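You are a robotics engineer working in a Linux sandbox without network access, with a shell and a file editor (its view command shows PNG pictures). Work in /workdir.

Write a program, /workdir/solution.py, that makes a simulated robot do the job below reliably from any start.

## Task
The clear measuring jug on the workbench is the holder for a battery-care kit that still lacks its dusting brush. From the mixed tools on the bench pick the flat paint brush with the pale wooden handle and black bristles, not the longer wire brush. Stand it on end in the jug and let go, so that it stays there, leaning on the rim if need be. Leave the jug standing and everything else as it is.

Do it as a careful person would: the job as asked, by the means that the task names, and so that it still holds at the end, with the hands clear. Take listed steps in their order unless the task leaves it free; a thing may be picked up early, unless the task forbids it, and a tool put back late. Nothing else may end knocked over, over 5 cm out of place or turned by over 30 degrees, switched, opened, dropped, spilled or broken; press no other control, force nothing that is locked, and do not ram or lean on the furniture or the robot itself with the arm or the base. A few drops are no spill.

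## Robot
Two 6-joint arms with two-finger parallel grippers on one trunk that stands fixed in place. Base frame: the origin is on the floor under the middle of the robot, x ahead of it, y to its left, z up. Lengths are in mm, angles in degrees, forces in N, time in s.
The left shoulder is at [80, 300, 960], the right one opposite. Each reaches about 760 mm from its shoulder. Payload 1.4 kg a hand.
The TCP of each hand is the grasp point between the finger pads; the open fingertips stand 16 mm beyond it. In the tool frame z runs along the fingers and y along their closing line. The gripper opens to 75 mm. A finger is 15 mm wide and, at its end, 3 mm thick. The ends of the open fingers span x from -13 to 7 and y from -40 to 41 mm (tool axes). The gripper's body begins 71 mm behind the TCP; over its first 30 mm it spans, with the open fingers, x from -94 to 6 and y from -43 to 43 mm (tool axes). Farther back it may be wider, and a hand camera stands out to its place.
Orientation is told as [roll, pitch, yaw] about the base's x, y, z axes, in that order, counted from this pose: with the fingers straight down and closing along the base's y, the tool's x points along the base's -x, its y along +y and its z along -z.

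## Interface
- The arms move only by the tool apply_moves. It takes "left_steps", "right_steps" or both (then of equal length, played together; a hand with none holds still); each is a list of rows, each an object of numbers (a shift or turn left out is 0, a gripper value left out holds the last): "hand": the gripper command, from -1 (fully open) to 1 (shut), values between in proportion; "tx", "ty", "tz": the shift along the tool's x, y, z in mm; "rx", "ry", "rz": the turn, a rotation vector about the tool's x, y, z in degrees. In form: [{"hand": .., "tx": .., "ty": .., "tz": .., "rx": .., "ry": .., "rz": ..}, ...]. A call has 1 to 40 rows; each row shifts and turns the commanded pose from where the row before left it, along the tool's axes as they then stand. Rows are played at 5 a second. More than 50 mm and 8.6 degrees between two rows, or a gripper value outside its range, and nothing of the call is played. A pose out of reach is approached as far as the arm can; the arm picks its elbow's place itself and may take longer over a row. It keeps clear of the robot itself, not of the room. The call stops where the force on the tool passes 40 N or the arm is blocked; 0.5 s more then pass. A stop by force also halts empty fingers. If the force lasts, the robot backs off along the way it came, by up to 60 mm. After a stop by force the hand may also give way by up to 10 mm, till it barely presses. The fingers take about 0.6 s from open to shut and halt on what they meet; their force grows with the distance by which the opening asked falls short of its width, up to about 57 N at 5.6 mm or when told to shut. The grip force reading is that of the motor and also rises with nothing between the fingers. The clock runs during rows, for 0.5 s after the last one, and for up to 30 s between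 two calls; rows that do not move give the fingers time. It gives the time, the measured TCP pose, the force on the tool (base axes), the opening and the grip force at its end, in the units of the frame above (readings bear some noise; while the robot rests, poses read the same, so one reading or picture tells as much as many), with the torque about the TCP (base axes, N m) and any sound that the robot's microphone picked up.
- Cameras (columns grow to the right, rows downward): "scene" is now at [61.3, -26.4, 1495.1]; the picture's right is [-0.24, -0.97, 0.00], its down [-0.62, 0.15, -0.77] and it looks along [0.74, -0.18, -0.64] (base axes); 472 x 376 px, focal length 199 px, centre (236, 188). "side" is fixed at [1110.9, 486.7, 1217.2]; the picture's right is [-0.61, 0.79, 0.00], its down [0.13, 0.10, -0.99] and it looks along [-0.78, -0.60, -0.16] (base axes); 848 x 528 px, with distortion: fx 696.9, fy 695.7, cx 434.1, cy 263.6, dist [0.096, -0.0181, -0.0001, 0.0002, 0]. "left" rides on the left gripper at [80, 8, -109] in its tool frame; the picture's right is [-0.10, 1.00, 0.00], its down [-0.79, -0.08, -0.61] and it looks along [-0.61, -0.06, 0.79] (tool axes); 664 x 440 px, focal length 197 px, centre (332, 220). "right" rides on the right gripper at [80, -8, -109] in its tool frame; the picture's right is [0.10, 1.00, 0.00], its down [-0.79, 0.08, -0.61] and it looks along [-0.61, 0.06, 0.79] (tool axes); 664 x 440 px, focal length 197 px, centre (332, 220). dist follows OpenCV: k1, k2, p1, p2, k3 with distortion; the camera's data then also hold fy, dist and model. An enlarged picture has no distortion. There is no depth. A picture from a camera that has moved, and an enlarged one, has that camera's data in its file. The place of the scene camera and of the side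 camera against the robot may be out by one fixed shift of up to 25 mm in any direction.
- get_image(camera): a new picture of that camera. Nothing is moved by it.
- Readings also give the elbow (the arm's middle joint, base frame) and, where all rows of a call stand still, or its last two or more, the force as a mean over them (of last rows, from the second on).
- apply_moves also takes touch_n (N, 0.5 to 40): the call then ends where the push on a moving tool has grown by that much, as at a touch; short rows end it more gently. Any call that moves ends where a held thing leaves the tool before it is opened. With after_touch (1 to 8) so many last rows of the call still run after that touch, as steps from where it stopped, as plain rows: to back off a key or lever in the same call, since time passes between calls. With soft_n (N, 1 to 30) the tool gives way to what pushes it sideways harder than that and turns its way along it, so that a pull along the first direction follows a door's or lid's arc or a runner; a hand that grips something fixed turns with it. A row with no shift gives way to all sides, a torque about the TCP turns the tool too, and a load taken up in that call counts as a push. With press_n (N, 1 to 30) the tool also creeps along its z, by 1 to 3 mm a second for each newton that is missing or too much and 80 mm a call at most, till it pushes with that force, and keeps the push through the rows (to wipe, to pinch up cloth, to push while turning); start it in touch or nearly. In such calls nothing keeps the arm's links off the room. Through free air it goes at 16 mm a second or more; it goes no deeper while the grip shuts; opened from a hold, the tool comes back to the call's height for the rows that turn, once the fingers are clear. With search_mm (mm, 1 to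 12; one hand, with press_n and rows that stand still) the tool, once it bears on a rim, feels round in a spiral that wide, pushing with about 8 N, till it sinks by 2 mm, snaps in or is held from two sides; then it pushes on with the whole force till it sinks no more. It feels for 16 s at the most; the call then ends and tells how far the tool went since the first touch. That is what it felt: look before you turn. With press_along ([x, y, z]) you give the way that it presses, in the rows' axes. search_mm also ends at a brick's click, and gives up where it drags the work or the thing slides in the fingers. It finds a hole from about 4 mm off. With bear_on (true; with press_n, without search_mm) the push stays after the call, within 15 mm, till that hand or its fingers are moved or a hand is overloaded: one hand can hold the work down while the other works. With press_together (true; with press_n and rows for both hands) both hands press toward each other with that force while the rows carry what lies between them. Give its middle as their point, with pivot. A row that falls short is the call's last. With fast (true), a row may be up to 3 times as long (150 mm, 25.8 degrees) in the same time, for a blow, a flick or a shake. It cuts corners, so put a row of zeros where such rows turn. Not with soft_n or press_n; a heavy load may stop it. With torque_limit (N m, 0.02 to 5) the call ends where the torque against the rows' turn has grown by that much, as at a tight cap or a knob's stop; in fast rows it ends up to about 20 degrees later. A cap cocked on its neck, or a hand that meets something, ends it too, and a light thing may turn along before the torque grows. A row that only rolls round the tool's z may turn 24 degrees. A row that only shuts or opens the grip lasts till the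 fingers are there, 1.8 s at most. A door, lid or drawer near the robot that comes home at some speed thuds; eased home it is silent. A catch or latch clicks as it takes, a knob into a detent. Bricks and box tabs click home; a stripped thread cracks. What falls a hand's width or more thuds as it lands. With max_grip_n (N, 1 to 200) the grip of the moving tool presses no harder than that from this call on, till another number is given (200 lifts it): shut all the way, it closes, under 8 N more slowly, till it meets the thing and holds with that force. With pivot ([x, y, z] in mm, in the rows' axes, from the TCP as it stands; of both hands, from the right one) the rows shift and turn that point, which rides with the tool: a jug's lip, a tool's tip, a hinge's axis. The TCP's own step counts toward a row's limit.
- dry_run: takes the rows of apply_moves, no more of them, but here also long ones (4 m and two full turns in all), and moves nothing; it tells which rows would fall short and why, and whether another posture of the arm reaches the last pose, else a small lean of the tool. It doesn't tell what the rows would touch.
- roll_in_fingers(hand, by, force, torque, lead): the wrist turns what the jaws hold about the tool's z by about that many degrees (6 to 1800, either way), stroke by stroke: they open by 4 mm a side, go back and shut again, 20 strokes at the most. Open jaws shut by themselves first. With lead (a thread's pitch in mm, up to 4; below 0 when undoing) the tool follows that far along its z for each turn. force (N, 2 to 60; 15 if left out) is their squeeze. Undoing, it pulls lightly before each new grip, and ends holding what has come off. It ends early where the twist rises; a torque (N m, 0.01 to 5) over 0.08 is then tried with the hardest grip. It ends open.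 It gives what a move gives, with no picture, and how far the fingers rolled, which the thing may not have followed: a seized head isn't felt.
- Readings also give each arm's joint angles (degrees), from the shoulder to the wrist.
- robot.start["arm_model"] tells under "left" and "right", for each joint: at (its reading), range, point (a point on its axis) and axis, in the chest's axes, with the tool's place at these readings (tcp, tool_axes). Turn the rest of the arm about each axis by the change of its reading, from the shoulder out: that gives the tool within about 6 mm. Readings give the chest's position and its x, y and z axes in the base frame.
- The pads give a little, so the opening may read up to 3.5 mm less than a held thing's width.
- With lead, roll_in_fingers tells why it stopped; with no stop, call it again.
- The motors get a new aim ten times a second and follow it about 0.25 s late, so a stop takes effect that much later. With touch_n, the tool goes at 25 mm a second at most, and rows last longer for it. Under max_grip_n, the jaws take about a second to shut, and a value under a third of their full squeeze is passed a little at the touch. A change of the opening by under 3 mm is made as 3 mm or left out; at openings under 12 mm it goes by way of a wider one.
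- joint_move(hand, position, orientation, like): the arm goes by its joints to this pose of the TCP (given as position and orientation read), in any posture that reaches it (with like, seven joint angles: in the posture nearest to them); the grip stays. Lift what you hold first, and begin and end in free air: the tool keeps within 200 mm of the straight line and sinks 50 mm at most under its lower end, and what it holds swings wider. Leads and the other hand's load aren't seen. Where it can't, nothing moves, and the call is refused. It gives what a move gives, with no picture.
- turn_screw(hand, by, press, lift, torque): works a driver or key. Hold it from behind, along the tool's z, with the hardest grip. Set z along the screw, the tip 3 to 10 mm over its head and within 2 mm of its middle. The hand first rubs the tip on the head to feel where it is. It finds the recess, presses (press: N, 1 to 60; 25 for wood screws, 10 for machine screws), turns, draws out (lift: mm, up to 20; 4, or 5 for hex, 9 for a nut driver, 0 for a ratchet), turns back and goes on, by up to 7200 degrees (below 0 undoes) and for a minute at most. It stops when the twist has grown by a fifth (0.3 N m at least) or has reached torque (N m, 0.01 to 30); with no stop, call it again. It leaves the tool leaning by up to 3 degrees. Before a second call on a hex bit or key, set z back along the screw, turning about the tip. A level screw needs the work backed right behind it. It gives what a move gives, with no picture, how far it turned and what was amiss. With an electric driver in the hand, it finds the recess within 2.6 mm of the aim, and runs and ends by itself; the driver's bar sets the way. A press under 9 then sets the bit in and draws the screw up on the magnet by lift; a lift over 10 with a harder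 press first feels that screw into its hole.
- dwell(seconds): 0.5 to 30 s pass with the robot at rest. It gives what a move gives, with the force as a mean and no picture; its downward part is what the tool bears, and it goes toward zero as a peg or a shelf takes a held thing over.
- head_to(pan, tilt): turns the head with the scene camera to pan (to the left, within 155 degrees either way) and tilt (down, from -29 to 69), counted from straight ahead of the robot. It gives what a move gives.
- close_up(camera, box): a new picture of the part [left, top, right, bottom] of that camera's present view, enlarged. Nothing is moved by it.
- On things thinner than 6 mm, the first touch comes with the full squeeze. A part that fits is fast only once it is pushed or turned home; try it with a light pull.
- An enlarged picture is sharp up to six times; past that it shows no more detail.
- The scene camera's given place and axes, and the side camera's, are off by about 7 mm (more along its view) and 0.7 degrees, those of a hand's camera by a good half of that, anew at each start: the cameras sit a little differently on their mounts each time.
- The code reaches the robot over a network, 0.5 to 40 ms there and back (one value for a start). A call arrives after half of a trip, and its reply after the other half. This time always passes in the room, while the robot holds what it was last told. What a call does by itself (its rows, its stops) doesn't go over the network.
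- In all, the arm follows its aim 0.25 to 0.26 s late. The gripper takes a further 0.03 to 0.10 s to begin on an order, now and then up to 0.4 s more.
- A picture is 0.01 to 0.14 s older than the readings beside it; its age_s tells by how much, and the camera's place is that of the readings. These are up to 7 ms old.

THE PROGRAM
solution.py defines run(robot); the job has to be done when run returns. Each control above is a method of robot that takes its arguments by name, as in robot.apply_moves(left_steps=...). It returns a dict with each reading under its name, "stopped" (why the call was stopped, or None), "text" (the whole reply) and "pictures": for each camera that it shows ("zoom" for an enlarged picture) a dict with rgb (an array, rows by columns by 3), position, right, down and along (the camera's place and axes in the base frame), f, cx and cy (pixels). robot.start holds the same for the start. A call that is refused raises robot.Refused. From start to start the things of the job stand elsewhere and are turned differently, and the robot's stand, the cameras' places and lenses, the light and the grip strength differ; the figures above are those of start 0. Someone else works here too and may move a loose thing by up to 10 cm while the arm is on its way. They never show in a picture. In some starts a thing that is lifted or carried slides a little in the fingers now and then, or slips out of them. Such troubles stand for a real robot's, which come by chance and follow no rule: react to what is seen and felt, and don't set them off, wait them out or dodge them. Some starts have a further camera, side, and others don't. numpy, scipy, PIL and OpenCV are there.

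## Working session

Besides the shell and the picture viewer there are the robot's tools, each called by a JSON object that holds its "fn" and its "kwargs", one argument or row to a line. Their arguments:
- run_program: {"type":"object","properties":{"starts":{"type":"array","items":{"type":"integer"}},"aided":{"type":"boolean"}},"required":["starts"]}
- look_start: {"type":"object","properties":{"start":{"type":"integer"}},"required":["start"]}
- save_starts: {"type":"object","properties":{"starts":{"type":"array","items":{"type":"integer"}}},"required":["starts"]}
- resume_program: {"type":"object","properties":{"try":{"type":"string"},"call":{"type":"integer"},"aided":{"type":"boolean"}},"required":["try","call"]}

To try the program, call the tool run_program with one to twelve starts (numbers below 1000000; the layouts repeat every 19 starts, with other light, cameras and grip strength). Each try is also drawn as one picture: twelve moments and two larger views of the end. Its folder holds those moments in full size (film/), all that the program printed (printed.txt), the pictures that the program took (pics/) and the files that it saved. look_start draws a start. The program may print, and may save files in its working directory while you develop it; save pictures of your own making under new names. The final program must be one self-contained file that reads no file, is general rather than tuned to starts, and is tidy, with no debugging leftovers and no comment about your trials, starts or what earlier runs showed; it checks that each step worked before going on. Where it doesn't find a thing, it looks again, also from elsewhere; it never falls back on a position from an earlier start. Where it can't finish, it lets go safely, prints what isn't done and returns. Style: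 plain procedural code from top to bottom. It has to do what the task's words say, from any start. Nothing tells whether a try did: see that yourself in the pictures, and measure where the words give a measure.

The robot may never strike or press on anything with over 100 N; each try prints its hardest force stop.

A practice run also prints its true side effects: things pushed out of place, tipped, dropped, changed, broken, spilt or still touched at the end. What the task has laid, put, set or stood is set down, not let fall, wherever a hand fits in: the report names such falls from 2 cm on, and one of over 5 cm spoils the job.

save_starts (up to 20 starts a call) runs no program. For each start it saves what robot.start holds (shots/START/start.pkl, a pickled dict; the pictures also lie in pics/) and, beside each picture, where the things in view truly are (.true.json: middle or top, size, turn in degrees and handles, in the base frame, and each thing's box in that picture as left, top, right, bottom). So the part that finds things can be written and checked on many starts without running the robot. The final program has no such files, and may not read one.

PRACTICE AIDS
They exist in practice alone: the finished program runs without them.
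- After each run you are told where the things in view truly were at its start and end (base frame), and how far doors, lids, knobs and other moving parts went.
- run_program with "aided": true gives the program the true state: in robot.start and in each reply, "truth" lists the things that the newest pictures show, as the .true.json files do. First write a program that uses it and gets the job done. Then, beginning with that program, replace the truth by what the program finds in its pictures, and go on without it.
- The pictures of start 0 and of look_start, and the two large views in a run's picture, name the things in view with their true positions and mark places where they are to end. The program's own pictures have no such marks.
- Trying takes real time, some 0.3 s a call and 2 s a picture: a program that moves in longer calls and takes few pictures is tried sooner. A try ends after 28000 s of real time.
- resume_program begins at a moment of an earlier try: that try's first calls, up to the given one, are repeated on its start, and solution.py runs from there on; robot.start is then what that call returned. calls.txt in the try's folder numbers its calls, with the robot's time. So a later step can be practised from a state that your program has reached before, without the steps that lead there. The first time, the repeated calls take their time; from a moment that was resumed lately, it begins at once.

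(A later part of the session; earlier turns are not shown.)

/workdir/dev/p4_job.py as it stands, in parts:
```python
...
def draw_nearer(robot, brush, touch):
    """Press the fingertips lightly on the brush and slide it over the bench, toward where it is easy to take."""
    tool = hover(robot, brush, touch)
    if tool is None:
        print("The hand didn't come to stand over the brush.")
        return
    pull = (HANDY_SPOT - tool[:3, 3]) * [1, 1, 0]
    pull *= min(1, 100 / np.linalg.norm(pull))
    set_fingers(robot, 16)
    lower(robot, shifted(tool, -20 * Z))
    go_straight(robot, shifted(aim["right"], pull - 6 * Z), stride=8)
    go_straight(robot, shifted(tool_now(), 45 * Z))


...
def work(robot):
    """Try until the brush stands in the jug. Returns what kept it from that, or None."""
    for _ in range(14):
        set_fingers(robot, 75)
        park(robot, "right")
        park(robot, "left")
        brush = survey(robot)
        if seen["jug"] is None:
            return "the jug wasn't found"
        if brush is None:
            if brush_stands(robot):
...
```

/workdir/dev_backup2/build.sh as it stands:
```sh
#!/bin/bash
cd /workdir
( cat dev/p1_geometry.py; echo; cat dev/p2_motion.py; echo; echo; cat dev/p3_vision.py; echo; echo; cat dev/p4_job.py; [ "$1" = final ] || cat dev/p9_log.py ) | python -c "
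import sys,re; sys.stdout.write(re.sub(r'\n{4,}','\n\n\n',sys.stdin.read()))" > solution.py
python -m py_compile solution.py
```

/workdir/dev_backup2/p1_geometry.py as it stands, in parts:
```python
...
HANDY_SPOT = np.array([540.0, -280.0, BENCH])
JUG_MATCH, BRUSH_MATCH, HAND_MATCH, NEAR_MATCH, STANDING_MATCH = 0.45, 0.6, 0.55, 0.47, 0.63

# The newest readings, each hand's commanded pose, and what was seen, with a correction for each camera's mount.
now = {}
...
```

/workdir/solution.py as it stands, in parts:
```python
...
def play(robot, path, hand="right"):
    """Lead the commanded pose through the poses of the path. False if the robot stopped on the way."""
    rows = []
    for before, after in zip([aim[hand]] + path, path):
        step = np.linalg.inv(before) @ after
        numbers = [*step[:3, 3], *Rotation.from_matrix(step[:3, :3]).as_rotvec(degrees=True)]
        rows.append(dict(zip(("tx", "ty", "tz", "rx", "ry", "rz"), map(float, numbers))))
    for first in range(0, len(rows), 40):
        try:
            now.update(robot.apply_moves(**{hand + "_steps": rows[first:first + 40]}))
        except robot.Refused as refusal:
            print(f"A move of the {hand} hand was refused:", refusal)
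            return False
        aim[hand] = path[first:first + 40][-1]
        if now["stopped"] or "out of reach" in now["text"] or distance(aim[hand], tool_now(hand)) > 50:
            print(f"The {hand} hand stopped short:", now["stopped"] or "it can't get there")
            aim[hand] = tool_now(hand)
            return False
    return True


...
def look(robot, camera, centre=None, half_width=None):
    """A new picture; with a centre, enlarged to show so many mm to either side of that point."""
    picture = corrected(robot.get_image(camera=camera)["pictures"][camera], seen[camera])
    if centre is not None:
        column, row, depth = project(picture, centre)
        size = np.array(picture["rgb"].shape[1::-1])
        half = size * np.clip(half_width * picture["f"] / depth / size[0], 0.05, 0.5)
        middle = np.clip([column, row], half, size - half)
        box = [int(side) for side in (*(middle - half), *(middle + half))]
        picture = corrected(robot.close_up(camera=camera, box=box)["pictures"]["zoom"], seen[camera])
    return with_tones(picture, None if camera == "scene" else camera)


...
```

View /workdir/runs/029_start191/grip.png

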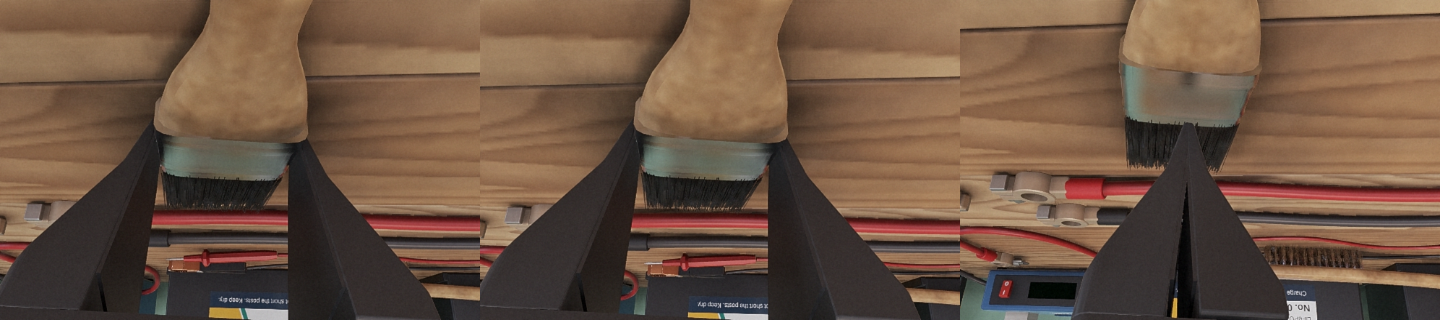

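```bash
cd /workdir; python - <<'EOF'
s=open('dev/p4_job.py').read()
assert s.count("for _ in range(14):")==1
s=s.replace("for _ in range(14):","for _ in range(ATTEMPTS):")
s=s.replace("The hand didn't come to stand over the brush.","The hand doesn't find the brush where it was seen, or can't get over it.")
open('dev/p4_job.py','w').write(s)
s=open('dev/p1_geometry.py').read()
s=s.replace("0.45, 0.6, 0.55, 0.47, 0.63\n","0.45, 0.6, 0.55, 0.47, 0.63\nATTEMPTS = 24\n")
open('dev/p1_geometry.py','w').write(s)
EOF
dev/build.sh final; diff final_candidate1.py solution.py; cp solution.py final_candidate2.py; md5sum solution.py
```

```text
44a45
> ATTEMPTS = 24
762c763
<         print("The hand didn't come to stand over the brush.")
---
>         print("The hand doesn't find the brush where it was seen, or can't get over it.")
776c777
<         print("The hand didn't come to stand over the brush.")
---
>         print("The hand doesn't find the brush where it was seen, or can't get over it.")
861c862
<     for _ in range(14):
---
>     for _ in range(ATTEMPTS):
895a8614d820e312b96674a5dcffc253  solution.py
```

{"fn": "run_program", "kwargs": {
  "starts": [380,382,383,384,388,393,395,396,397,398]
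}}

```text
start 380: the program ran to its end; ended at 148 s after 123 calls; force stops 0; side effects: none; picture: runs/030_start380/film.png
truly, at the start (base frame, mm): paint brush middle [578.0, -195.0, 828.0], turned 169.0 degrees; measuring jug middle [630.0, 135.0, 892.0], turned -90.0 degrees; cross screwdriver middle [520.0, 220.0, 835.0], turned -90.0 degrees; insulating tape middle [660.0, 300.0, 829.0], turned -90.0 degrees; insulating tape middle [630.0, 150.0, 833.0], turned -90.0 degrees; right bench drawer middle [691.0, -337.0, 701.0], slid to 0.0 (shut 0.0, open 360.0); middle bench drawer middle [691.0, 230.0, 701.0], slid to 0.0 (shut 0.0, open 360.0); wing nut of the left red link clamp middle [748.0, 320.0, 827.0], turned to 0.0 degrees (shut 0.0, open 180.0); left red link clamp middle [765.0, 291.0, 827.0], turned -90.0 degrees; wing nut of the black inverter clamp middle [773.0, -299.0, 827.0], turned to 0.0 degrees (shut 0.0, open 180.0); right red link clamp middle [765.0, -211.0, 827.0], turned 90.0 degrees; wing nut of the right red link clamp middle [782.0, -241.0, 828.0], turned to -0.0 degrees (shut 0.0, open 180.0); black inverter clamp middle [790.0, -329.0, 827.0], turned -90.0 degrees; wing nut of the left black link clamp middle [818.0, 320.0, 827.0], turned to 0.0 degrees (shut 0.0, open 180.0); left black link clamp middle [835.0, 291.0, 827.0], turned -90.0 degrees; right black link clamp middle [835.0, -211.0, 827.0], turned 90.0 degrees
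truly, at the end (base frame, mm): paint brush middle [613.0, 138.0, 919.0], turned 37.0 degrees; measuring jug middle [630.0, 135.0, 892.0], turned -90.0 degrees; cross screwdriver middle [520.0, 220.0, 835.0], turned -90.0 degrees; insulating tape middle [660.0, 300.0, 829.0], turned -90.0 degrees; insulating tape middle [619.0, 143.0, 833.0], turned -91.0 degrees; wing nut of the left red link clamp middle [748.0, 320.0, 827.0], turned to 0.0 degrees (shut 0.0, open 180.0); right bench drawer middle [691.0, -337.0, 701.0], slid to 0.0 (shut 0.0, open 360.0); left red link clamp middle [765.0, 291.0, 827.0], turned -90.0 degrees
truly, parts that move: right bench drawer slides from 0 (shut) to 360 (open) mm: 0 at the start, 0 to 0 on the way, 0 at the end; middle bench drawer slides from 0 (shut) to 360 (open) mm: 0 at the start, 0 to 0 on the way, 0 at the end; wing nut of the left red link clamp turns from 0 (shut) to 180 (open) degrees: 0 at the start, 0 to 0 on the way, 0 at the end; wing nut of the black inverter clamp turns from 0 (shut) to 180 (open) degrees: 0 at the start, 0 to 0 on the way, 0 at the end; wing nut of the right red link clamp turns from 0 (shut) to 180 (open) degrees: -0 at the start, -0 to -0 on the way, -0 at the end; wing nut of the left black link clamp turns from 0 (shut) to 180 (open) degrees: 0 at the start, 0 to 0 on the way, 0 at the end; wing nut of the right black link clamp turns from 0 (shut) to 180 (open) degrees: -0 at the start, -0 to -0 on the way, -0 at the end; multimeter dial turns from -50 (shut) to 50 (open) degrees: 0 at the start, 0 to 0 on the way, 0 at the end
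The brush stands in the jug.

start 382: the program ran to its end; ended at 149 s after 122 calls; force stops 0; side effects: none; picture: runs/030_start382/film.png
truly, at the start (base frame, mm): paint brush middle [529.0, -140.0, 828.0], turned -161.0 degrees; measuring jug middle [530.0, 35.0, 892.0], turned -90.0 degrees; cross screwdriver middle [420.0, 120.0, 835.0], turned -90.0 degrees; insulating tape middle [560.0, 200.0, 829.0], turned -90.0 degrees; wing nut of the left red link clamp middle [648.0, 220.0, 827.0], turned to 0.0 degrees (shut 0.0, open 180.0); right red link clamp middle [665.0, -311.0, 827.0], turned 90.0 degrees; insulating tape middle [530.0, 50.0, 833.0], turned -90.0 degrees; wing nut of the right red link clamp middle [682.0, -341.0, 828.0], turned to -0.0 degrees (shut 0.0, open 180.0); left red link clamp middle [665.0, 191.0, 827.0], turned -90.0 degrees; wing nut of the black inverter clamp middle [673.0, -399.0, 827.0], turned to 0.0 degrees (shut 0.0, open 180.0); right bench drawer middle [591.0, -437.0, 701.0], slid to 0.0 (shut 0.0, open 360.0); middle bench drawer middle [591.0, 130.0, 701.0], slid to 0.0 (shut 0.0, open 360.0); black inverter clamp middle [690.0, -429.0, 827.0], turned -90.0 degrees; wing nut of the left black link clamp middle [718.0, 220.0, 827.0], turned to 0.0 degrees (shut 0.0, open 180.0); multimeter dial middle [735.0, 315.0, 861.0], turned to 0.0 degrees (shut -50.0, open 50.0); right black link clamp middle [735.0, -311.0, 827.0], turned 90.0 degrees
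truly, at the end (base frame, mm): paint brush middle [513.0, 39.0, 919.0], turned 36.0 degrees; measuring jug middle [530.0, 35.0, 892.0], turned -90.0 degrees; wing nut of the black inverter clamp middle [673.0, -399.0, 827.0], turned to 0.0 degrees (shut 0.0, open 180.0); black inverter clamp middle [690.0, -429.0, 827.0], turned -90.0 degrees; right red link clamp middle [665.0, -311.0, 827.0], turned 90.0 degrees; wing nut of the right red link clamp middle [682.0, -341.0, 828.0], turned to -0.0 degrees (shut 0.0, open 180.0); insulating tape middle [560.0, 200.0, 829.0], turned -90.0 degrees; right bench drawer middle [591.0, -437.0, 701.0], slid to 0.0 (shut 0.0, open 360.0); cross screwdriver middle [420.0, 120.0, 835.0], turned -90.0 degrees; multimeter dial middle [735.0, 315.0, 861.0], turned to 0.0 degrees (shut -50.0, open 50.0); right black link clamp middle [735.0, -311.0, 827.0], turned 90.0 degrees; left red link clamp middle [665.0, 191.0, 827.0], turned -90.0 degrees; multimeter middle [766.0, 315.0, 837.0], turned -90.0 degrees
truly, parts that move: wing nut of the left red link clamp turns from 0 (shut) to 180 (open) degrees: 0 at the start, 0 to 0 on the way, 0 at the end; wing nut of the right red link clamp turns from 0 (shut) to 180 (open) degrees: -0 at the start, -0 to -0 on the way, -0 at the end; wing nut of the black inverter clamp turns from 0 (shut) to 180 (open) degrees: 0 at the start, 0 to 0 on the way, 0 at the end; right bench drawer slides from 0 (shut) to 360 (open) mm: 0 at the start, 0 to 0 on the way, 0 at the end; middle bench drawer slides from 0 (shut) to 360 (open) mm: 0 at the start, 0 to 0 on the way, 0 at the end; wing nut of the left black link clamp turns from 0 (shut) to 180 (open) degrees: 0 at the start, 0 to 0 on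 the way, 0 at the end; multimeter dial turns from -50 (shut) to 50 (open) degrees: 0 at the start, 0 to 0 on the way, 0 at the end; wing nut of the right black link clamp turns from 0 (shut) to 180 (open) degrees: -0 at the start, -0 to -0 on the way, -0 at the end
The brush stands in the jug.

start 383: the program ran to its end; ended at 201 s after 179 calls; force stops 0; side effects: none; picture: runs/030_start383/film.png
truly, at the start (base frame, mm): paint brush middle [595.0, -251.0, 828.0], turned -18.0 degrees; measuring jug middle [630.0, 85.0, 892.0], turned -90.0 degrees; cross screwdriver middle [520.0, 170.0, 835.0], turned -90.0 degrees; insulating tape middle [660.0, 250.0, 829.0], turned -90.0 degrees; insulating tape middle [630.0, 100.0, 833.0], turned -90.0 degrees; right bench drawer middle [691.0, -387.0, 701.0], slid to 0.0 (shut 0.0, open 360.0); middle bench drawer middle [691.0, 180.0, 701.0], slid to 0.0 (shut 0.0, open 360.0); right red link clamp middle [765.0, -261.0, 827.0], turned 90.0 degrees; left red link clamp middle [765.0, 241.0, 827.0], turned -90.0 degrees; wing nut of the black inverter clamp middle [773.0, -349.0, 827.0], turned to 0.0 degrees (shut 0.0, open 180.0); wing nut of the right red link clamp middle [782.0, -291.0, 828.0], turned to -0.0 degrees (shut 0.0, open 180.0); black inverter clamp middle [790.0, -379.0, 827.0], turned -90.0 degrees; right black link clamp middle [835.0, -261.0, 827.0], turned 90.0 degrees; multimeter dial middle [835.0, 365.0, 861.0], turned to 0.0 degrees (shut -50.0, open 50.0); left black link clamp middle [835.0, 241.0, 827.0], turned -90.0 degrees
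truly, at the end (base frame, mm): paint brush middle [594.0, 74.0, 949.0], turned 34.0 degrees; measuring jug middle [630.0, 85.0, 892.0], turned -90.0 degrees; cross screwdriver middle [520.0, 170.0, 835.0], turned -90.0 degrees; insulating tape middle [660.0, 250.0, 829.0], turned -90.0 degrees; wing nut of the black inverter clamp middle [773.0, -349.0, 827.0], turned to 0.0 degrees (shut 0.0, open 180.0); right bench drawer middle [691.0, -387.0, 701.0], slid to 0.0 (shut 0.0, open 360.0); black inverter clamp middle [790.0, -379.0, 827.0], turned -90.0 degrees
truly, parts that move: right bench drawer slides from 0 (shut) to 360 (open) mm: 0 at the start, 0 to 0 on the way, 0 at the end; middle bench drawer slides from 0 (shut) to 360 (open) mm: 0 at the start, 0 to 0 on the way, 0 at the end; wing nut of the black inverter clamp turns from 0 (shut) to 180 (open) degrees: 0 at the start, 0 to 0 on the way, 0 at the end; wing nut of the right red link clamp turns from 0 (shut) to 180 (open) degrees: -0 at the start, -0 to -0 on the way, -0 at the end; multimeter dial turns from -50 (shut) to 50 (open) degrees: 0 at the start, 0 to 0 on the way, 0 at the end; wing nut of the left red link clamp turns from 0 (shut) to 180 (open) degrees: 0 at the start, 0 to 0 on the way, 0 at the end; wing nut of the right black link clamp turns from 0 (shut) to 180 (open) degrees: -0 at the start, -0 to -0 on the way, -0 at the end; wing nut of the left black link clamp turns from 0 (shut) to 180 (open) degrees: 0 at the start, 0 to 0 on the way, 0 at the end
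The hand doesn't find the brush where it was seen, or can't get over it.
The right hand stopped short: stopped in row 5 (right hand): the held thing left the tool; the commanded pose is now the measured one
The brush isn't in the fingers any more.
The brush stands in the jug.

start 384: the program ran to its end; ended at 495 s after 395 calls; force stops 0; side effects: none; picture: runs/030_start384/film.png
truly, at the start (base frame, mm): paint brush middle [577.0, -230.0, 828.0], turned 82.0 degrees; measuring jug middle [580.0, 85.0, 892.0], turned -90.0 degrees; cross screwdriver middle [470.0, 170.0, 835.0], turned -90.0 degrees; insulating tape middle [610.0, 250.0, 829.0], turned -90.0 degrees; insulating tape middle [580.0, 100.0, 833.0], turned -90.0 degrees; wing nut of the left red link clamp middle [698.0, 270.0, 827.0], turned to 0.0 degrees (shut 0.0, open 180.0); right bench drawer middle [641.0, -387.0, 701.0], slid to 0.0 (shut 0.0, open 360.0); right red link clamp middle [715.0, -261.0, 827.0], turned 90.0 degrees; middle bench drawer middle [641.0, 180.0, 701.0], slid to 0.0 (shut 0.0, open 360.0); left red link clamp middle [715.0, 241.0, 827.0], turned -90.0 degrees; wing nut of the black inverter clamp middle [723.0, -349.0, 827.0], turned to 0.0 degrees (shut 0.0, open 180.0); wing nut of the right red link clamp middle [732.0, -291.0, 828.0], turned to -0.0 degrees (shut 0.0, open 180.0); black inverter clamp middle [740.0, -379.0, 827.0], turned -90.0 degrees; wing nut of the left black link clamp middle [768.0, 270.0, 827.0], turned to 0.0 degrees (shut 0.0, open 180.0); right black link clamp middle [785.0, -261.0, 827.0], turned 90.0 degrees; multimeter dial middle [785.0, 365.0, 861.0], turned to 0.0 degrees (shut -50.0, open 50.0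)
truly, at the end (base frame, mm): paint brush middle [563.0, 89.0, 919.0], turned 35.0 degrees; measuring jug middle [580.0, 85.0, 892.0], turned -90.0 degrees; cross screwdriver middle [470.0, 170.0, 835.0], turned -90.0 degrees; insulating tape middle [610.0, 250.0, 829.0], turned -90.0 degrees; wing nut of the black inverter clamp middle [723.0, -349.0, 827.0], turned to 0.0 degrees (shut 0.0, open 180.0); black inverter clamp middle [740.0, -379.0, 827.0], turned -90.0 degrees; right bench drawer middle [641.0, -387.0, 701.0], slid to 0.0 (shut 0.0, open 360.0); wing nut of the left red link clamp middle [698.0, 270.0, 827.0], turned to 0.0 degrees (shut 0.0, open 180.0); right red link clamp middle [715.0, -261.0, 827.0], turned 90.0 degrees; wing nut of the right red link clamp middle [732.0, -291.0, 828.0], turned to -0.0 degrees (shut 0.0, open 180.0); left red link clamp middle [715.0, 241.0, 827.0], turned -90.0 degrees; multimeter dial middle [785.0, 365.0, 861.0], turned to 0.0 degrees (shut -50.0, open 50.0); insulating tape middle [570.0, 93.0, 833.0], turned -91.0 degrees
truly, parts that move: wing nut of the left red link clamp turns from 0 (shut) to 180 (open) degrees: 0 at the start, 0 to 0 on the way, 0 at the end; right bench drawer slides from 0 (shut) to 360 (open) mm: 0 at the start, 0 to 0 on the way, 0 at the end; middle bench drawer slides from 0 (shut) to 360 (open) mm: 0 at the start, 0 to 0 on the way, 0 at the end; wing nut of the black inverter clamp turns from 0 (shut) to 180 (open) degrees: 0 at the start, 0 to 0 on the way, 0 at the end; wing nut of the right red link clamp turns from 0 (shut) to 180 (open) degrees: -0 at the start, -0 to -0 on the way, -0 at the end; wing nut of the left black link clamp turns from 0 (shut) to 180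 (open) degrees: 0 at the start, 0 to 0 on the way, 0 at the end; multimeter dial turns from -50 (shut) to 50 (open) degrees: 0 at the start, 0 to 0 on the way, 0 at the end; wing nut of the right black link clamp turns from 0 (shut) to 180 (open) degrees: -0 at the start, -0 to -0 on the way, -0 at the end
The right hand stopped short: stopped in row 7 (right hand): the held thing left the tool; the commanded pose is now the measured one
The brush isn't in the fingers any more.
The right hand stopped short: stopped in row 13 (right hand): the held thing left the tool; the commanded pose is now the measured one
The brush isn't in the fingers any more.
The right hand stopped short: stopped in row 6 (right hand): the held thing left the tool; the commanded pose is now the measured one
The brush isn't in the fingers any more.
The right hand stopped short: it can't get there
The brush can't be set into the jug as it is held.
The right hand stopped short: stopped in row 8 (right hand): the held thing left the tool; the commanded pose is now the measured one
The brush isn't in the fingers any more.
The brush stands in the jug.

start 388: the program ran to its end; ended at 143 s after 127 calls; force stops 0; side effects: none; picture: runs/030_start388/film.png
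truly, at the start (base frame, mm): paint brush middle [508.0, -260.0, 828.0], turned 166.0 degrees; measuring jug middle [530.0, 35.0, 892.0], turned -90.0 degrees; cross screwdriver middle [420.0, 120.0, 835.0], turned -90.0 degrees; insulating tape middle [560.0, 200.0, 829.0], turned -90.0 degrees; wing nut of the left red link clamp middle [648.0, 220.0, 827.0], turned to 0.0 degrees (shut 0.0, open 180.0); right red link clamp middle [665.0, -311.0, 827.0], turned 90.0 degrees; insulating tape middle [530.0, 50.0, 833.0], turned -90.0 degrees; wing nut of the right red link clamp middle [682.0, -341.0, 828.0], turned to -0.0 degrees (shut 0.0, open 180.0); left red link clamp middle [665.0, 191.0, 827.0], turned -90.0 degrees; wing nut of the black inverter clamp middle [673.0, -399.0, 827.0], turned to 0.0 degrees (shut 0.0, open 180.0); right bench drawer middle [591.0, -437.0, 701.0], slid to 0.0 (shut 0.0, open 360.0); middle bench drawer middle [591.0, 130.0, 701.0], slid to 0.0 (shut 0.0, open 360.0); black inverter clamp middle [690.0, -429.0, 827.0], turned -90.0 degrees; wing nut of the left black link clamp middle [718.0, 220.0, 827.0], turned to 0.0 degrees (shut 0.0, open 180.0); multimeter dial middle [735.0, 315.0, 861.0], turned to 0.0 degrees (shut -50.0, open 50.0); right black link clamp middle [735.0, -311.0, 827.0], turned 90.0 degrees
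truly, at the end (base frame, mm): paint brush middle [513.0, 39.0, 919.0], turned 35.0 degrees; measuring jug middle [530.0, 35.0, 892.0], turned -90.0 degrees; wing nut of the black inverter clamp middle [673.0, -399.0, 827.0], turned to 0.0 degrees (shut 0.0, open 180.0); black inverter clamp middle [690.0, -429.0, 827.0], turned -90.0 degrees; insulating tape middle [560.0, 200.0, 829.0], turned -90.0 degrees; right red link clamp middle [665.0, -311.0, 827.0], turned 90.0 degrees; wing nut of the right red link clamp middle [682.0, -341.0, 828.0], turned to -0.0 degrees (shut 0.0, open 180.0); cross screwdriver middle [420.0, 120.0, 835.0], turned -90.0 degrees; right bench drawer middle [591.0, -437.0, 701.0], slid to 0.0 (shut 0.0, open 360.0); wing nut of the left red link clamp middle [648.0, 220.0, 827.0], turned to 0.0 degrees (shut 0.0, open 180.0); multimeter dial middle [735.0, 315.0, 861.0], turned to 0.0 degrees (shut -50.0, open 50.0); right black link clamp middle [735.0, -311.0, 827.0], turned 90.0 degrees; left red link clamp middle [665.0, 191.0, 827.0], turned -90.0 degrees; multimeter middle [766.0, 315.0, 837.0], turned -90.0 degrees
truly, parts that move: wing nut of the left red link clamp turns from 0 (shut) to 180 (open) degrees: 0 at the start, 0 to 0 on the way, 0 at the end; wing nut of the right red link clamp turns from 0 (shut) to 180 (open) degrees: -0 at the start, -0 to -0 on the way, -0 at the end; wing nut of the black inverter clamp turns from 0 (shut) to 180 (open) degrees: 0 at the start, 0 to 0 on the way, 0 at the end; right bench drawer slides from 0 (shut) to 360 (open) mm: 0 at the start, 0 to 0 on the way, 0 at the end; middle bench drawer slides from 0 (shut) to 360 (open) mm: 0 at the start, 0 to 0 on the way, 0 at the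 end; wing nut of the left black link clamp turns from 0 (shut) to 180 (open) degrees: 0 at the start, 0 to 0 on the way, 0 at the end; multimeter dial turns from -50 (shut) to 50 (open) degrees: 0 at the start, 0 to 0 on the way, 0 at the end; left bench drawer slides from 0 (shut) to 360 (open) mm: 0 at the start, 0 to 0 on the way, 0 at the end
The brush stands in the jug.

start 393: the program ran to its end; ended at 197 s after 166 calls; force stops 0; side effects: none; picture: runs/030_start393/film.png
truly, at the start (base frame, mm): paint brush middle [572.0, -137.0, 828.0], turned -82.0 degrees; measuring jug middle [580.0, 85.0, 892.0], turned -90.0 degrees; cross screwdriver middle [470.0, 170.0, 835.0], turned -90.0 degrees; insulating tape middle [610.0, 250.0, 829.0], turned -90.0 degrees; insulating tape middle [580.0, 100.0, 833.0], turned -90.0 degrees; right bench drawer middle [641.0, -387.0, 701.0], slid to 0.0 (shut 0.0, open 360.0); right red link clamp middle [715.0, -261.0, 827.0], turned 90.0 degrees; left red link clamp middle [715.0, 241.0, 827.0], turned -90.0 degrees; middle bench drawer middle [641.0, 180.0, 701.0], slid to 0.0 (shut 0.0, open 360.0); wing nut of the black inverter clamp middle [723.0, -349.0, 827.0], turned to 0.0 degrees (shut 0.0, open 180.0); wing nut of the right red link clamp middle [732.0, -291.0, 828.0], turned to -0.0 degrees (shut 0.0, open 180.0); black inverter clamp middle [740.0, -379.0, 827.0], turned -90.0 degrees; right black link clamp middle [785.0, -261.0, 827.0], turned 90.0 degrees; multimeter dial middle [785.0, 365.0, 861.0], turned to 0.0 degrees (shut -50.0, open 50.0); left black link clamp middle [785.0, 241.0, 827.0], turned -90.0 degrees; wing nut of the right black link clamp middle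 [802.0, -291.0, 828.0], turned to -0.0 degrees (shut 0.0, open 180.0)
truly, at the end (base frame, mm): paint brush middle [544.0, 73.0, 949.0], turned 37.0 degrees; measuring jug middle [580.0, 85.0, 892.0], turned -90.0 degrees; cross screwdriver middle [470.0, 170.0, 835.0], turned -90.0 degrees; insulating tape middle [610.0, 250.0, 829.0], turned -90.0 degrees; wing nut of the black inverter clamp middle [723.0, -349.0, 827.0], turned to 0.0 degrees (shut 0.0, open 180.0); black inverter clamp middle [740.0, -379.0, 827.0], turned -90.0 degrees; right bench drawer middle [641.0, -387.0, 701.0], slid to 0.0 (shut 0.0, open 360.0); right red link clamp middle [715.0, -261.0, 827.0], turned 90.0 degrees; wing nut of the right red link clamp middle [732.0, -291.0, 828.0], turned to -0.0 degrees (shut 0.0, open 180.0); left red link clamp middle [715.0, 241.0, 827.0], turned -90.0 degrees; multimeter dial middle [785.0, 365.0, 861.0], turned to 0.0 degrees (shut -50.0, open 50.0); insulating tape middle [580.0, 100.0, 833.0], turned -90.0 degrees
truly, parts that move: right bench drawer slides from 0 (shut) to 360 (open) mm: 0 at the start, 0 to 0 on the way, 0 at the end; middle bench drawer slides from 0 (shut) to 360 (open) mm: 0 at the start, 0 to 0 on the way, 0 at the end; wing nut of the black inverter clamp turns from 0 (shut) to 180 (open) degrees: 0 at the start, 0 to 0 on the way, 0 at the end; wing nut of the right red link clamp turns from 0 (shut) to 180 (open) degrees: -0 at the start, -0 to -0 on the way, -0 at the end; multimeter dial turns from -50 (shut) to 50 (open) degrees: 0 at the start, 0 to 0 on the way, 0 at the end; wing nut of the right black link clamp turns from 0 (shut) to 180 (open) degrees: -0 at the start, -0 to -0 on the way, -0 at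 the end; wing nut of the left red link clamp turns from 0 (shut) to 180 (open) degrees: 0 at the start, 0 to 0 on the way, 0 at the end; wing nut of the left black link clamp turns from 0 (shut) to 180 (open) degrees: 0 at the start, 0 to 0 on the way, 0 at the end
The hand doesn't find the brush where it was seen, or can't get over it.
The brush stands in the jug.

start 395: the program ran to its end; ended at 169 s after 142 calls; force stops 0; side effects: none; picture: runs/030_start395/film.png
truly, at the start (base frame, mm): paint brush middle [560.0, -207.0, 828.0], turned -127.0 degrees; measuring jug middle [580.0, 85.0, 892.0], turned -90.0 degrees; cross screwdriver middle [470.0, 170.0, 835.0], turned -90.0 degrees; insulating tape middle [610.0, 250.0, 829.0], turned -90.0 degrees; insulating tape middle [580.0, 100.0, 833.0], turned -90.0 degrees; right bench drawer middle [641.0, -387.0, 701.0], slid to 0.0 (shut 0.0, open 360.0); right red link clamp middle [715.0, -261.0, 827.0], turned 90.0 degrees; left red link clamp middle [715.0, 241.0, 827.0], turned -90.0 degrees; middle bench drawer middle [641.0, 180.0, 701.0], slid to 0.0 (shut 0.0, open 360.0); wing nut of the black inverter clamp middle [723.0, -349.0, 827.0], turned to 0.0 degrees (shut 0.0, open 180.0); wing nut of the right red link clamp middle [732.0, -291.0, 828.0], turned to -0.0 degrees (shut 0.0, open 180.0); black inverter clamp middle [740.0, -379.0, 827.0], turned -90.0 degrees; right black link clamp middle [785.0, -261.0, 827.0], turned 90.0 degrees; multimeter dial middle [785.0, 365.0, 861.0], turned to 0.0 degrees (shut -50.0, open 50.0); left black link clamp middle [785.0, 241.0, 827.0], turned -90.0 degrees; wing nut of the right black link clamp middle [802.0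, -291.0, 828.0], turned to -0.0 degrees (shut 0.0, open 180.0)
truly, at the end (base frame, mm): paint brush middle [564.0, 88.0, 919.0], turned 39.0 degrees; measuring jug middle [580.0, 85.0, 892.0], turned -90.0 degrees; cross screwdriver middle [470.0, 170.0, 835.0], turned -90.0 degrees; insulating tape middle [610.0, 250.0, 829.0], turned -90.0 degrees; wing nut of the black inverter clamp middle [723.0, -349.0, 827.0], turned to 0.0 degrees (shut 0.0, open 180.0); black inverter clamp middle [740.0, -379.0, 827.0], turned -90.0 degrees; right bench drawer middle [641.0, -387.0, 701.0], slid to 0.0 (shut 0.0, open 360.0); right red link clamp middle [715.0, -261.0, 827.0], turned 90.0 degrees; wing nut of the right red link clamp middle [732.0, -291.0, 828.0], turned to -0.0 degrees (shut 0.0, open 180.0); left red link clamp middle [715.0, 241.0, 827.0], turned -90.0 degrees; multimeter dial middle [785.0, 365.0, 861.0], turned to 0.0 degrees (shut -50.0, open 50.0); insulating tape middle [569.0, 92.0, 833.0], turned -94.0 degrees
truly, parts that move: right bench drawer slides from 0 (shut) to 360 (open) mm: 0 at the start, 0 to 0 on the way, 0 at the end; middle bench drawer slides from 0 (shut) to 360 (open) mm: 0 at the start, 0 to 0 on the way, 0 at the end; wing nut of the black inverter clamp turns from 0 (shut) to 180 (open) degrees: 0 at the start, 0 to 0 on the way, 0 at the end; wing nut of the right red link clamp turns from 0 (shut) to 180 (open) degrees: -0 at the start, -0 to -0 on the way, -0 at the end; multimeter dial turns from -50 (shut) to 50 (open) degrees: 0 at the start, 0 to 0 on the way, 0 at the end; wing nut of the right black link clamp turns from 0 (shut) to 180 (open) degrees: -0 at the start, -0 to -0 on the way, -0 at the end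; wing nut of the left red link clamp turns from 0 (shut) to 180 (open) degrees: 0 at the start, 0 to 0 on the way, 0 at the end; wing nut of the left black link clamp turns from 0 (shut) to 180 (open) degrees: 0 at the start, 0 to 0 on the way, 0 at the end
The hand doesn't find the brush where it was seen, or can't get over it.
The brush stands in the jug.

start 396: the program ran to its end; ended at 151 s after 129 calls; force stops 0; side effects: none; picture: runs/030_start396/film.png
truly, at the start (base frame, mm): paint brush middle [557.0, -177.0, 828.0], turned -113.0 degrees; measuring jug middle [630.0, 85.0, 892.0], turned -90.0 degrees; cross screwdriver middle [520.0, 170.0, 835.0], turned -90.0 degrees; insulating tape middle [660.0, 250.0, 829.0], turned -90.0 degrees; insulating tape middle [630.0, 100.0, 833.0], turned -90.0 degrees; right bench drawer middle [691.0, -387.0, 701.0], slid to 0.0 (shut 0.0, open 360.0); middle bench drawer middle [691.0, 180.0, 701.0], slid to 0.0 (shut 0.0, open 360.0); left red link clamp middle [765.0, 241.0, 827.0], turned -90.0 degrees; right red link clamp middle [765.0, -261.0, 827.0], turned 90.0 degrees; wing nut of the black inverter clamp middle [773.0, -349.0, 827.0], turned to 0.0 degrees (shut 0.0, open 180.0); wing nut of the right red link clamp middle [782.0, -291.0, 828.0], turned to -0.0 degrees (shut 0.0, open 180.0); black inverter clamp middle [790.0, -379.0, 827.0], turned -90.0 degrees; multimeter dial middle [835.0, 365.0, 861.0], turned to 0.0 degrees (shut -50.0, open 50.0); left black link clamp middle [835.0, 241.0, 827.0], turned -90.0 degrees; right black link clamp middle [835.0, -261.0, 827.0], turned 90.0 degrees
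truly, at the end (base frame, mm): paint brush middle [594.0, 74.0, 949.0], turned 34.0 degrees; measuring jug middle [630.0, 85.0, 892.0], turned -90.0 degrees; cross screwdriver middle [520.0, 170.0, 835.0], turned -90.0 degrees; insulating tape middle [660.0, 250.0, 829.0], turned -90.0 degrees; wing nut of the black inverter clamp middle [773.0, -349.0, 827.0], turned to 0.0 degrees (shut 0.0, open 180.0); right bench drawer middle [691.0, -387.0, 701.0], slid to 0.0 (shut 0.0, open 360.0)
truly, parts that move: right bench drawer slides from 0 (shut) to 360 (open) mm: 0 at the start, 0 to 0 on the way, 0 at the end; middle bench drawer slides from 0 (shut) to 360 (open) mm: 0 at the start, 0 to 0 on the way, 0 at the end; wing nut of the black inverter clamp turns from 0 (shut) to 180 (open) degrees: 0 at the start, 0 to 0 on the way, 0 at the end; wing nut of the right red link clamp turns from 0 (shut) to 180 (open) degrees: -0 at the start, -0 to -0 on the way, -0 at the end; multimeter dial turns from -50 (shut) to 50 (open) degrees: 0 at the start, 0 to 0 on the way, 0 at the end; wing nut of the left red link clamp turns from 0 (shut) to 180 (open) degrees: 0 at the start, 0 to 0 on the way, 0 at the end; wing nut of the right black link clamp turns from 0 (shut) to 180 (open) degrees: -0 at the start, -0 to -0 on the way, -0 at the end; wing nut of the left black link clamp turns from 0 (shut) to 180 (open) degrees: 0 at the start, 0 to 0 on the way, 0 at the end
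The brush stands in the jug.

start 397: the program ran to its end; ended at 243 s after 184 calls; force stops 0; side effects: none; picture: runs/030_start397/film.png
truly, at the start (base frame, mm): paint brush middle [500.0, -204.0, 828.0], turned -17.0 degrees; measuring jug middle [530.0, 135.0, 892.0], turned -90.0 degrees; cross screwdriver middle [420.0, 220.0, 835.0], turned -90.0 degrees; insulating tape middle [560.0, 300.0, 829.0], turned -90.0 degrees; insulating tape middle [530.0, 150.0, 833.0], turned -90.0 degrees; right bench drawer middle [591.0, -337.0, 701.0], slid to 0.0 (shut 0.0, open 360.0); left red link clamp middle [665.0, 291.0, 827.0], turned -90.0 degrees; middle bench drawer middle [591.0, 230.0, 701.0], slid to 0.0 (shut 0.0, open 360.0); wing nut of the black inverter clamp middle [673.0, -299.0, 827.0], turned to 0.0 degrees (shut 0.0, open 180.0); right red link clamp middle [665.0, -211.0, 827.0], turned 90.0 degrees; wing nut of the right red link clamp middle [682.0, -241.0, 828.0], turned to -0.0 degrees (shut 0.0, open 180.0); black inverter clamp middle [690.0, -329.0, 827.0], turned -90.0 degrees; wing nut of the left black link clamp middle [718.0, 320.0, 827.0], turned to 0.0 degrees (shut 0.0, open 180.0); left black link clamp middle [735.0, 291.0, 827.0], turned -90.0 degrees; right black link clamp middle [735.0, -211.0, 827.0], turned 90.0 degrees; wing nut of the right black link clamp middle [752.0, -241.0, 828.0], turned to -0.0 degrees (shut 0.0, open 180.0)
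truly, at the end (base frame, mm): paint brush middle [516.0, 135.0, 919.0], turned 47.0 degrees; measuring jug middle [530.0, 135.0, 892.0], turned -90.0 degrees; cross screwdriver middle [420.0, 220.0, 835.0], turned -90.0 degrees; insulating tape middle [560.0, 300.0, 829.0], turned -90.0 degrees; left red link clamp middle [665.0, 291.0, 827.0], turned -90.0 degrees; wing nut of the black inverter clamp middle [673.0, -299.0, 827.0], turned to 0.0 degrees (shut 0.0, open 180.0); black inverter clamp middle [690.0, -329.0, 827.0], turned -90.0 degrees; multimeter dial middle [735.0, 415.0, 861.0], turned to 0.0 degrees (shut -50.0, open 50.0); insulating tape middle [522.0, 140.0, 833.0], turned -89.0 degrees; right bench drawer middle [591.0, -337.0, 701.0], slid to 0.0 (shut 0.0, open 360.0); wing nut of the right red link clamp middle [682.0, -241.0, 828.0], turned to -0.0 degrees (shut 0.0, open 180.0); multimeter middle [766.0, 415.0, 837.0], turned -90.0 degrees; right red link clamp middle [665.0, -211.0, 827.0], turned 90.0 degrees; spanner middle [706.0, -635.0, 823.0], turned -25.0 degrees; left black link clamp middle [735.0, 291.0, 827.0], turned -90.0 degrees; middle bench drawer middle [591.0, 230.0, 701.0], slid to 0.0 (shut 0.0, open 360.0)
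truly, parts that move: right bench drawer slides from 0 (shut) to 360 (open) mm: 0 at the start, 0 to 0 on the way, 0 at the end; middle bench drawer slides from 0 (shut) to 360 (open) mm: 0 at the start, 0 to 0 on the way, 0 at the end; wing nut of the black inverter clamp turns from 0 (shut) to 180 (open) degrees: 0 at the start, 0 to 0 on the way, 0 at the end; wing nut of the right red link clamp turns from 0 (shut) to 180 (open) degrees: -0 at the start, -0 to -0 on the way, -0 at the end; wing nut of the left black link clamp turns from 0 (shut) to 180 (open) degrees: 0 at the start, 0 to 0 on the way, 0 at the end; wing nut of the right black link clamp turns from 0 (shut) to 180 (open) degrees: -0 at the start, -0 to -0 on the way, -0 at the end; multimeter dial turns from -50 (shut) to 50 (open) degrees: 0 at the start, 0 to 0 on the way, 0 at the end; wing nut of the left red link clamp turns from 0 (shut) to 180 (open) degrees: 0 at the start, 0 to 0 on the way, 0 at the end
The right hand stopped short: stopped in row 8 (right hand): the held thing left the tool; the commanded pose is now the measured one
The brush isn't in the fingers any more.
The right hand stopped short: stopped in row 8 (right hand): the held thing left the tool; the commanded pose is now the measured one
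The brush isn't in the fingers any more.
The brush stands in the jug.

start 398: the program ran to its end; ended at 136 s after 107 calls; force stops 0; side effects: none; picture: runs/030_start398/film.png
truly, at the start (base frame, mm): paint brush middle [559.0, -168.0, 828.0], turned 71.0 degrees; measuring jug middle [580.0, 85.0, 892.0], turned -90.0 degrees; cross screwdriver middle [470.0, 170.0, 835.0], turned -90.0 degrees; insulating tape middle [610.0, 250.0, 829.0], turned -90.0 degrees; insulating tape middle [580.0, 100.0, 833.0], turned -90.0 degrees; wing nut of the left red link clamp middle [698.0, 270.0, 827.0], turned to 0.0 degrees (shut 0.0, open 180.0); right bench drawer middle [641.0, -387.0, 701.0], slid to 0.0 (shut 0.0, open 360.0); right red link clamp middle [715.0, -261.0, 827.0], turned 90.0 degrees; left red link clamp middle [715.0, 241.0, 827.0], turned -90.0 degrees; middle bench drawer middle [641.0, 180.0, 701.0], slid to 0.0 (shut 0.0, open 360.0); wing nut of the black inverter clamp middle [723.0, -349.0, 827.0], turned to 0.0 degrees (shut 0.0, open 180.0); wing nut of the right red link clamp middle [732.0, -291.0, 828.0], turned to -0.0 degrees (shut 0.0, open 180.0); black inverter clamp middle [740.0, -379.0, 827.0], turned -90.0 degrees; wing nut of the left black link clamp middle [768.0, 270.0, 827.0], turned to 0.0 degrees (shut 0.0, open 180.0); right black link clamp middle [785.0, -261.0, 827.0], turned 90.0 degrees; multimeter dial middle [785.0, 365.0, 861.0], turned to 0.0 degrees (shut -50.0, open 50.0)
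truly, at the end (base frame, mm): paint brush middle [547.0, 71.0, 949.0], turned 38.0 degrees; measuring jug middle [580.0, 85.0, 892.0], turned -90.0 degrees; cross screwdriver middle [470.0, 170.0, 835.0], turned -90.0 degrees; insulating tape middle [610.0, 250.0, 829.0], turned -90.0 degrees; wing nut of the black inverter clamp middle [723.0, -349.0, 827.0], turned to 0.0 degrees (shut 0.0, open 180.0); black inverter clamp middle [740.0, -379.0, 827.0], turned -90.0 degrees; right bench drawer middle [641.0, -387.0, 701.0], slid to 0.0 (shut 0.0, open 360.0); wing nut of the left red link clamp middle [698.0, 270.0, 827.0], turned to 0.0 degrees (shut 0.0, open 180.0); right red link clamp middle [715.0, -261.0, 827.0], turned 90.0 degrees; wing nut of the right red link clamp middle [732.0, -291.0, 828.0], turned to -0.0 degrees (shut 0.0, open 180.0); left red link clamp middle [715.0, 241.0, 827.0], turned -90.0 degrees; multimeter dial middle [785.0, 365.0, 861.0], turned to 0.0 degrees (shut -50.0, open 50.0); insulating tape middle [580.0, 100.0, 833.0], turned -90.0 degrees
truly, parts that move: wing nut of the left red link clamp turns from 0 (shut) to 180 (open) degrees: 0 at the start, 0 to 0 on the way, 0 at the end; right bench drawer slides from 0 (shut) to 360 (open) mm: 0 at the start, 0 to 0 on the way, 0 at the end; middle bench drawer slides from 0 (shut) to 360 (open) mm: 0 at the start, 0 to 0 on the way, 0 at the end; wing nut of the black inverter clamp turns from 0 (shut) to 180 (open) degrees: 0 at the start, 0 to 0 on the way, 0 at the end; wing nut of the right red link clamp turns from 0 (shut) to 180 (open) degrees: -0 at the start, -0 to -0 on the way, -0 at the end; wing nut of the left black link clamp turns from 0 (shut) to 180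 (open) degrees: 0 at the start, 0 to 0 on the way, 0 at the end; multimeter dial turns from -50 (shut) to 50 (open) degrees: 0 at the start, 0 to 0 on the way, 0 at the end; wing nut of the right black link clamp turns from 0 (shut) to 180 (open) degrees: -0 at the start, -0 to -0 on the way, -0 at the end
The hand doesn't find the brush where it was seen, or can't get over it.
The brush stands in the jug.
```

```bash
cd /workdir; python - <<'EOF'
import glob,json,cv2,numpy as np,os
tiles=[]
for d in sorted(glob.glob('runs/030_start*')):
    fs=sorted(f for f in glob.glob(d+'/pics/*.png'))
    im=cv2.imread(fs[-1]); h,w=im.shape[:2]; im=im[:,w//2-h*3//8:w//2+h*3//8]
    im=cv2.resize(im,(240,320),interpolation=cv2.INTER_AREA); cv2.putText(im,d[-3:],(5,22),0,.7,(0,255,255),2); tiles.append(im)
cv2.imwrite('ends.png',np.vstack([np.hstack(tiles[:5]),np.hstack(tiles[5:])]))
import itertools
L=[l.split() for l in open('runs/030_start384/calls.txt')]
out=[]
for k,g in itertools.groupby(L,key=lambda l:l[3] if len(l)>3 else ''):
    g=list(g); out.append('%s%d'%({'apply_moves':'m','get_image':'I','close_up':'C','head_to':'H'}.get(k,k),len(g))+('@%s/%.0f'%(g[0][0],float(g[0][1])) if k=='dwell' else ''))
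print(' '.join(out).replace('H1 I1 C1 I1 C1 I1 C1','\nSURVEY'))
EOF
md5sum solution.py runs/030_start384/solution.py
```

```text
m5 
SURVEY m2 I1 m2 I1 m10 dwell1@29/38 m4 
SURVEY m2 I1 m3 I1 m13 dwell1@61/83 m1 dwell1@63/88 m7 
SURVEY m1 I1 m5 I1 m12 
SURVEY m1 I1 m2 I1 m14 dwell1@124/164 m14 
SURVEY m2 I1 m2 I1 m12 dwell1@164/214 m1 dwell1@166/218 m7 
SURVEY m2 I1 m3 I1 m13 dwell1@201/269 m2 dwell1@204/283 I1 dwell1@206/284 I1 C1 I1 C1 m5 dwell1@216/290 I1 C1 I1 C1 m3 dwell1@224/295 I1 C1 I1 C1 m5 dwell1@234/301 I1 C1 I1 C1 m4 dwell1@243/306 I1 C1 I1 C1 m5 dwell1@253/312 I1 C1 I1 C1 m5 dwell1@263/318 I1 m19 
SURVEY m2 I1 m3 I1 m12 dwell1@310/388 m4 
SURVEY m2 I1 m2 I1 m12 dwell1@340/435 m2 dwell1@343/448 I1 dwell1@345/450 I1 C1 I1 C1 m3 dwell1@353/454 I1 C1 I1 C1 m3 dwell1@361/459 I1 C1 I1 C1 m4 I1 C1 I1 C1 dwell1@374/466 m8 dwell1@383/474 m6 I1 C1 I1 C1 m2
895a8614d820e312b96674a5dcffc253  solution.py
895a8614d820e312b96674a5dcffc253  runs/030_start384/solution.py
```

View /workdir/ends.png

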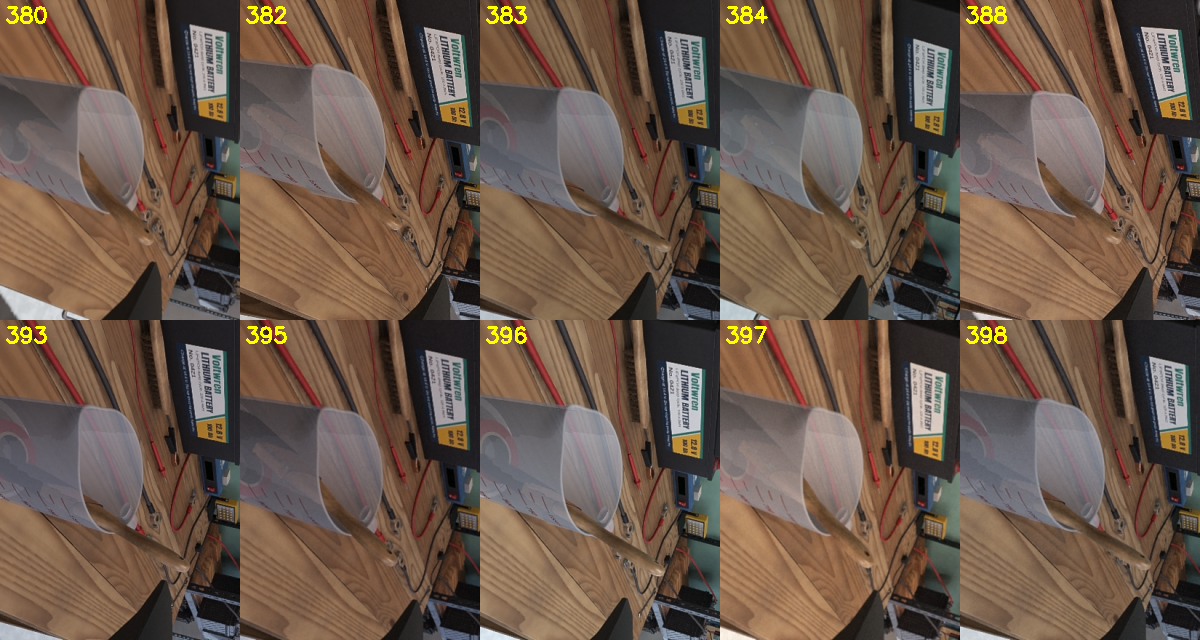

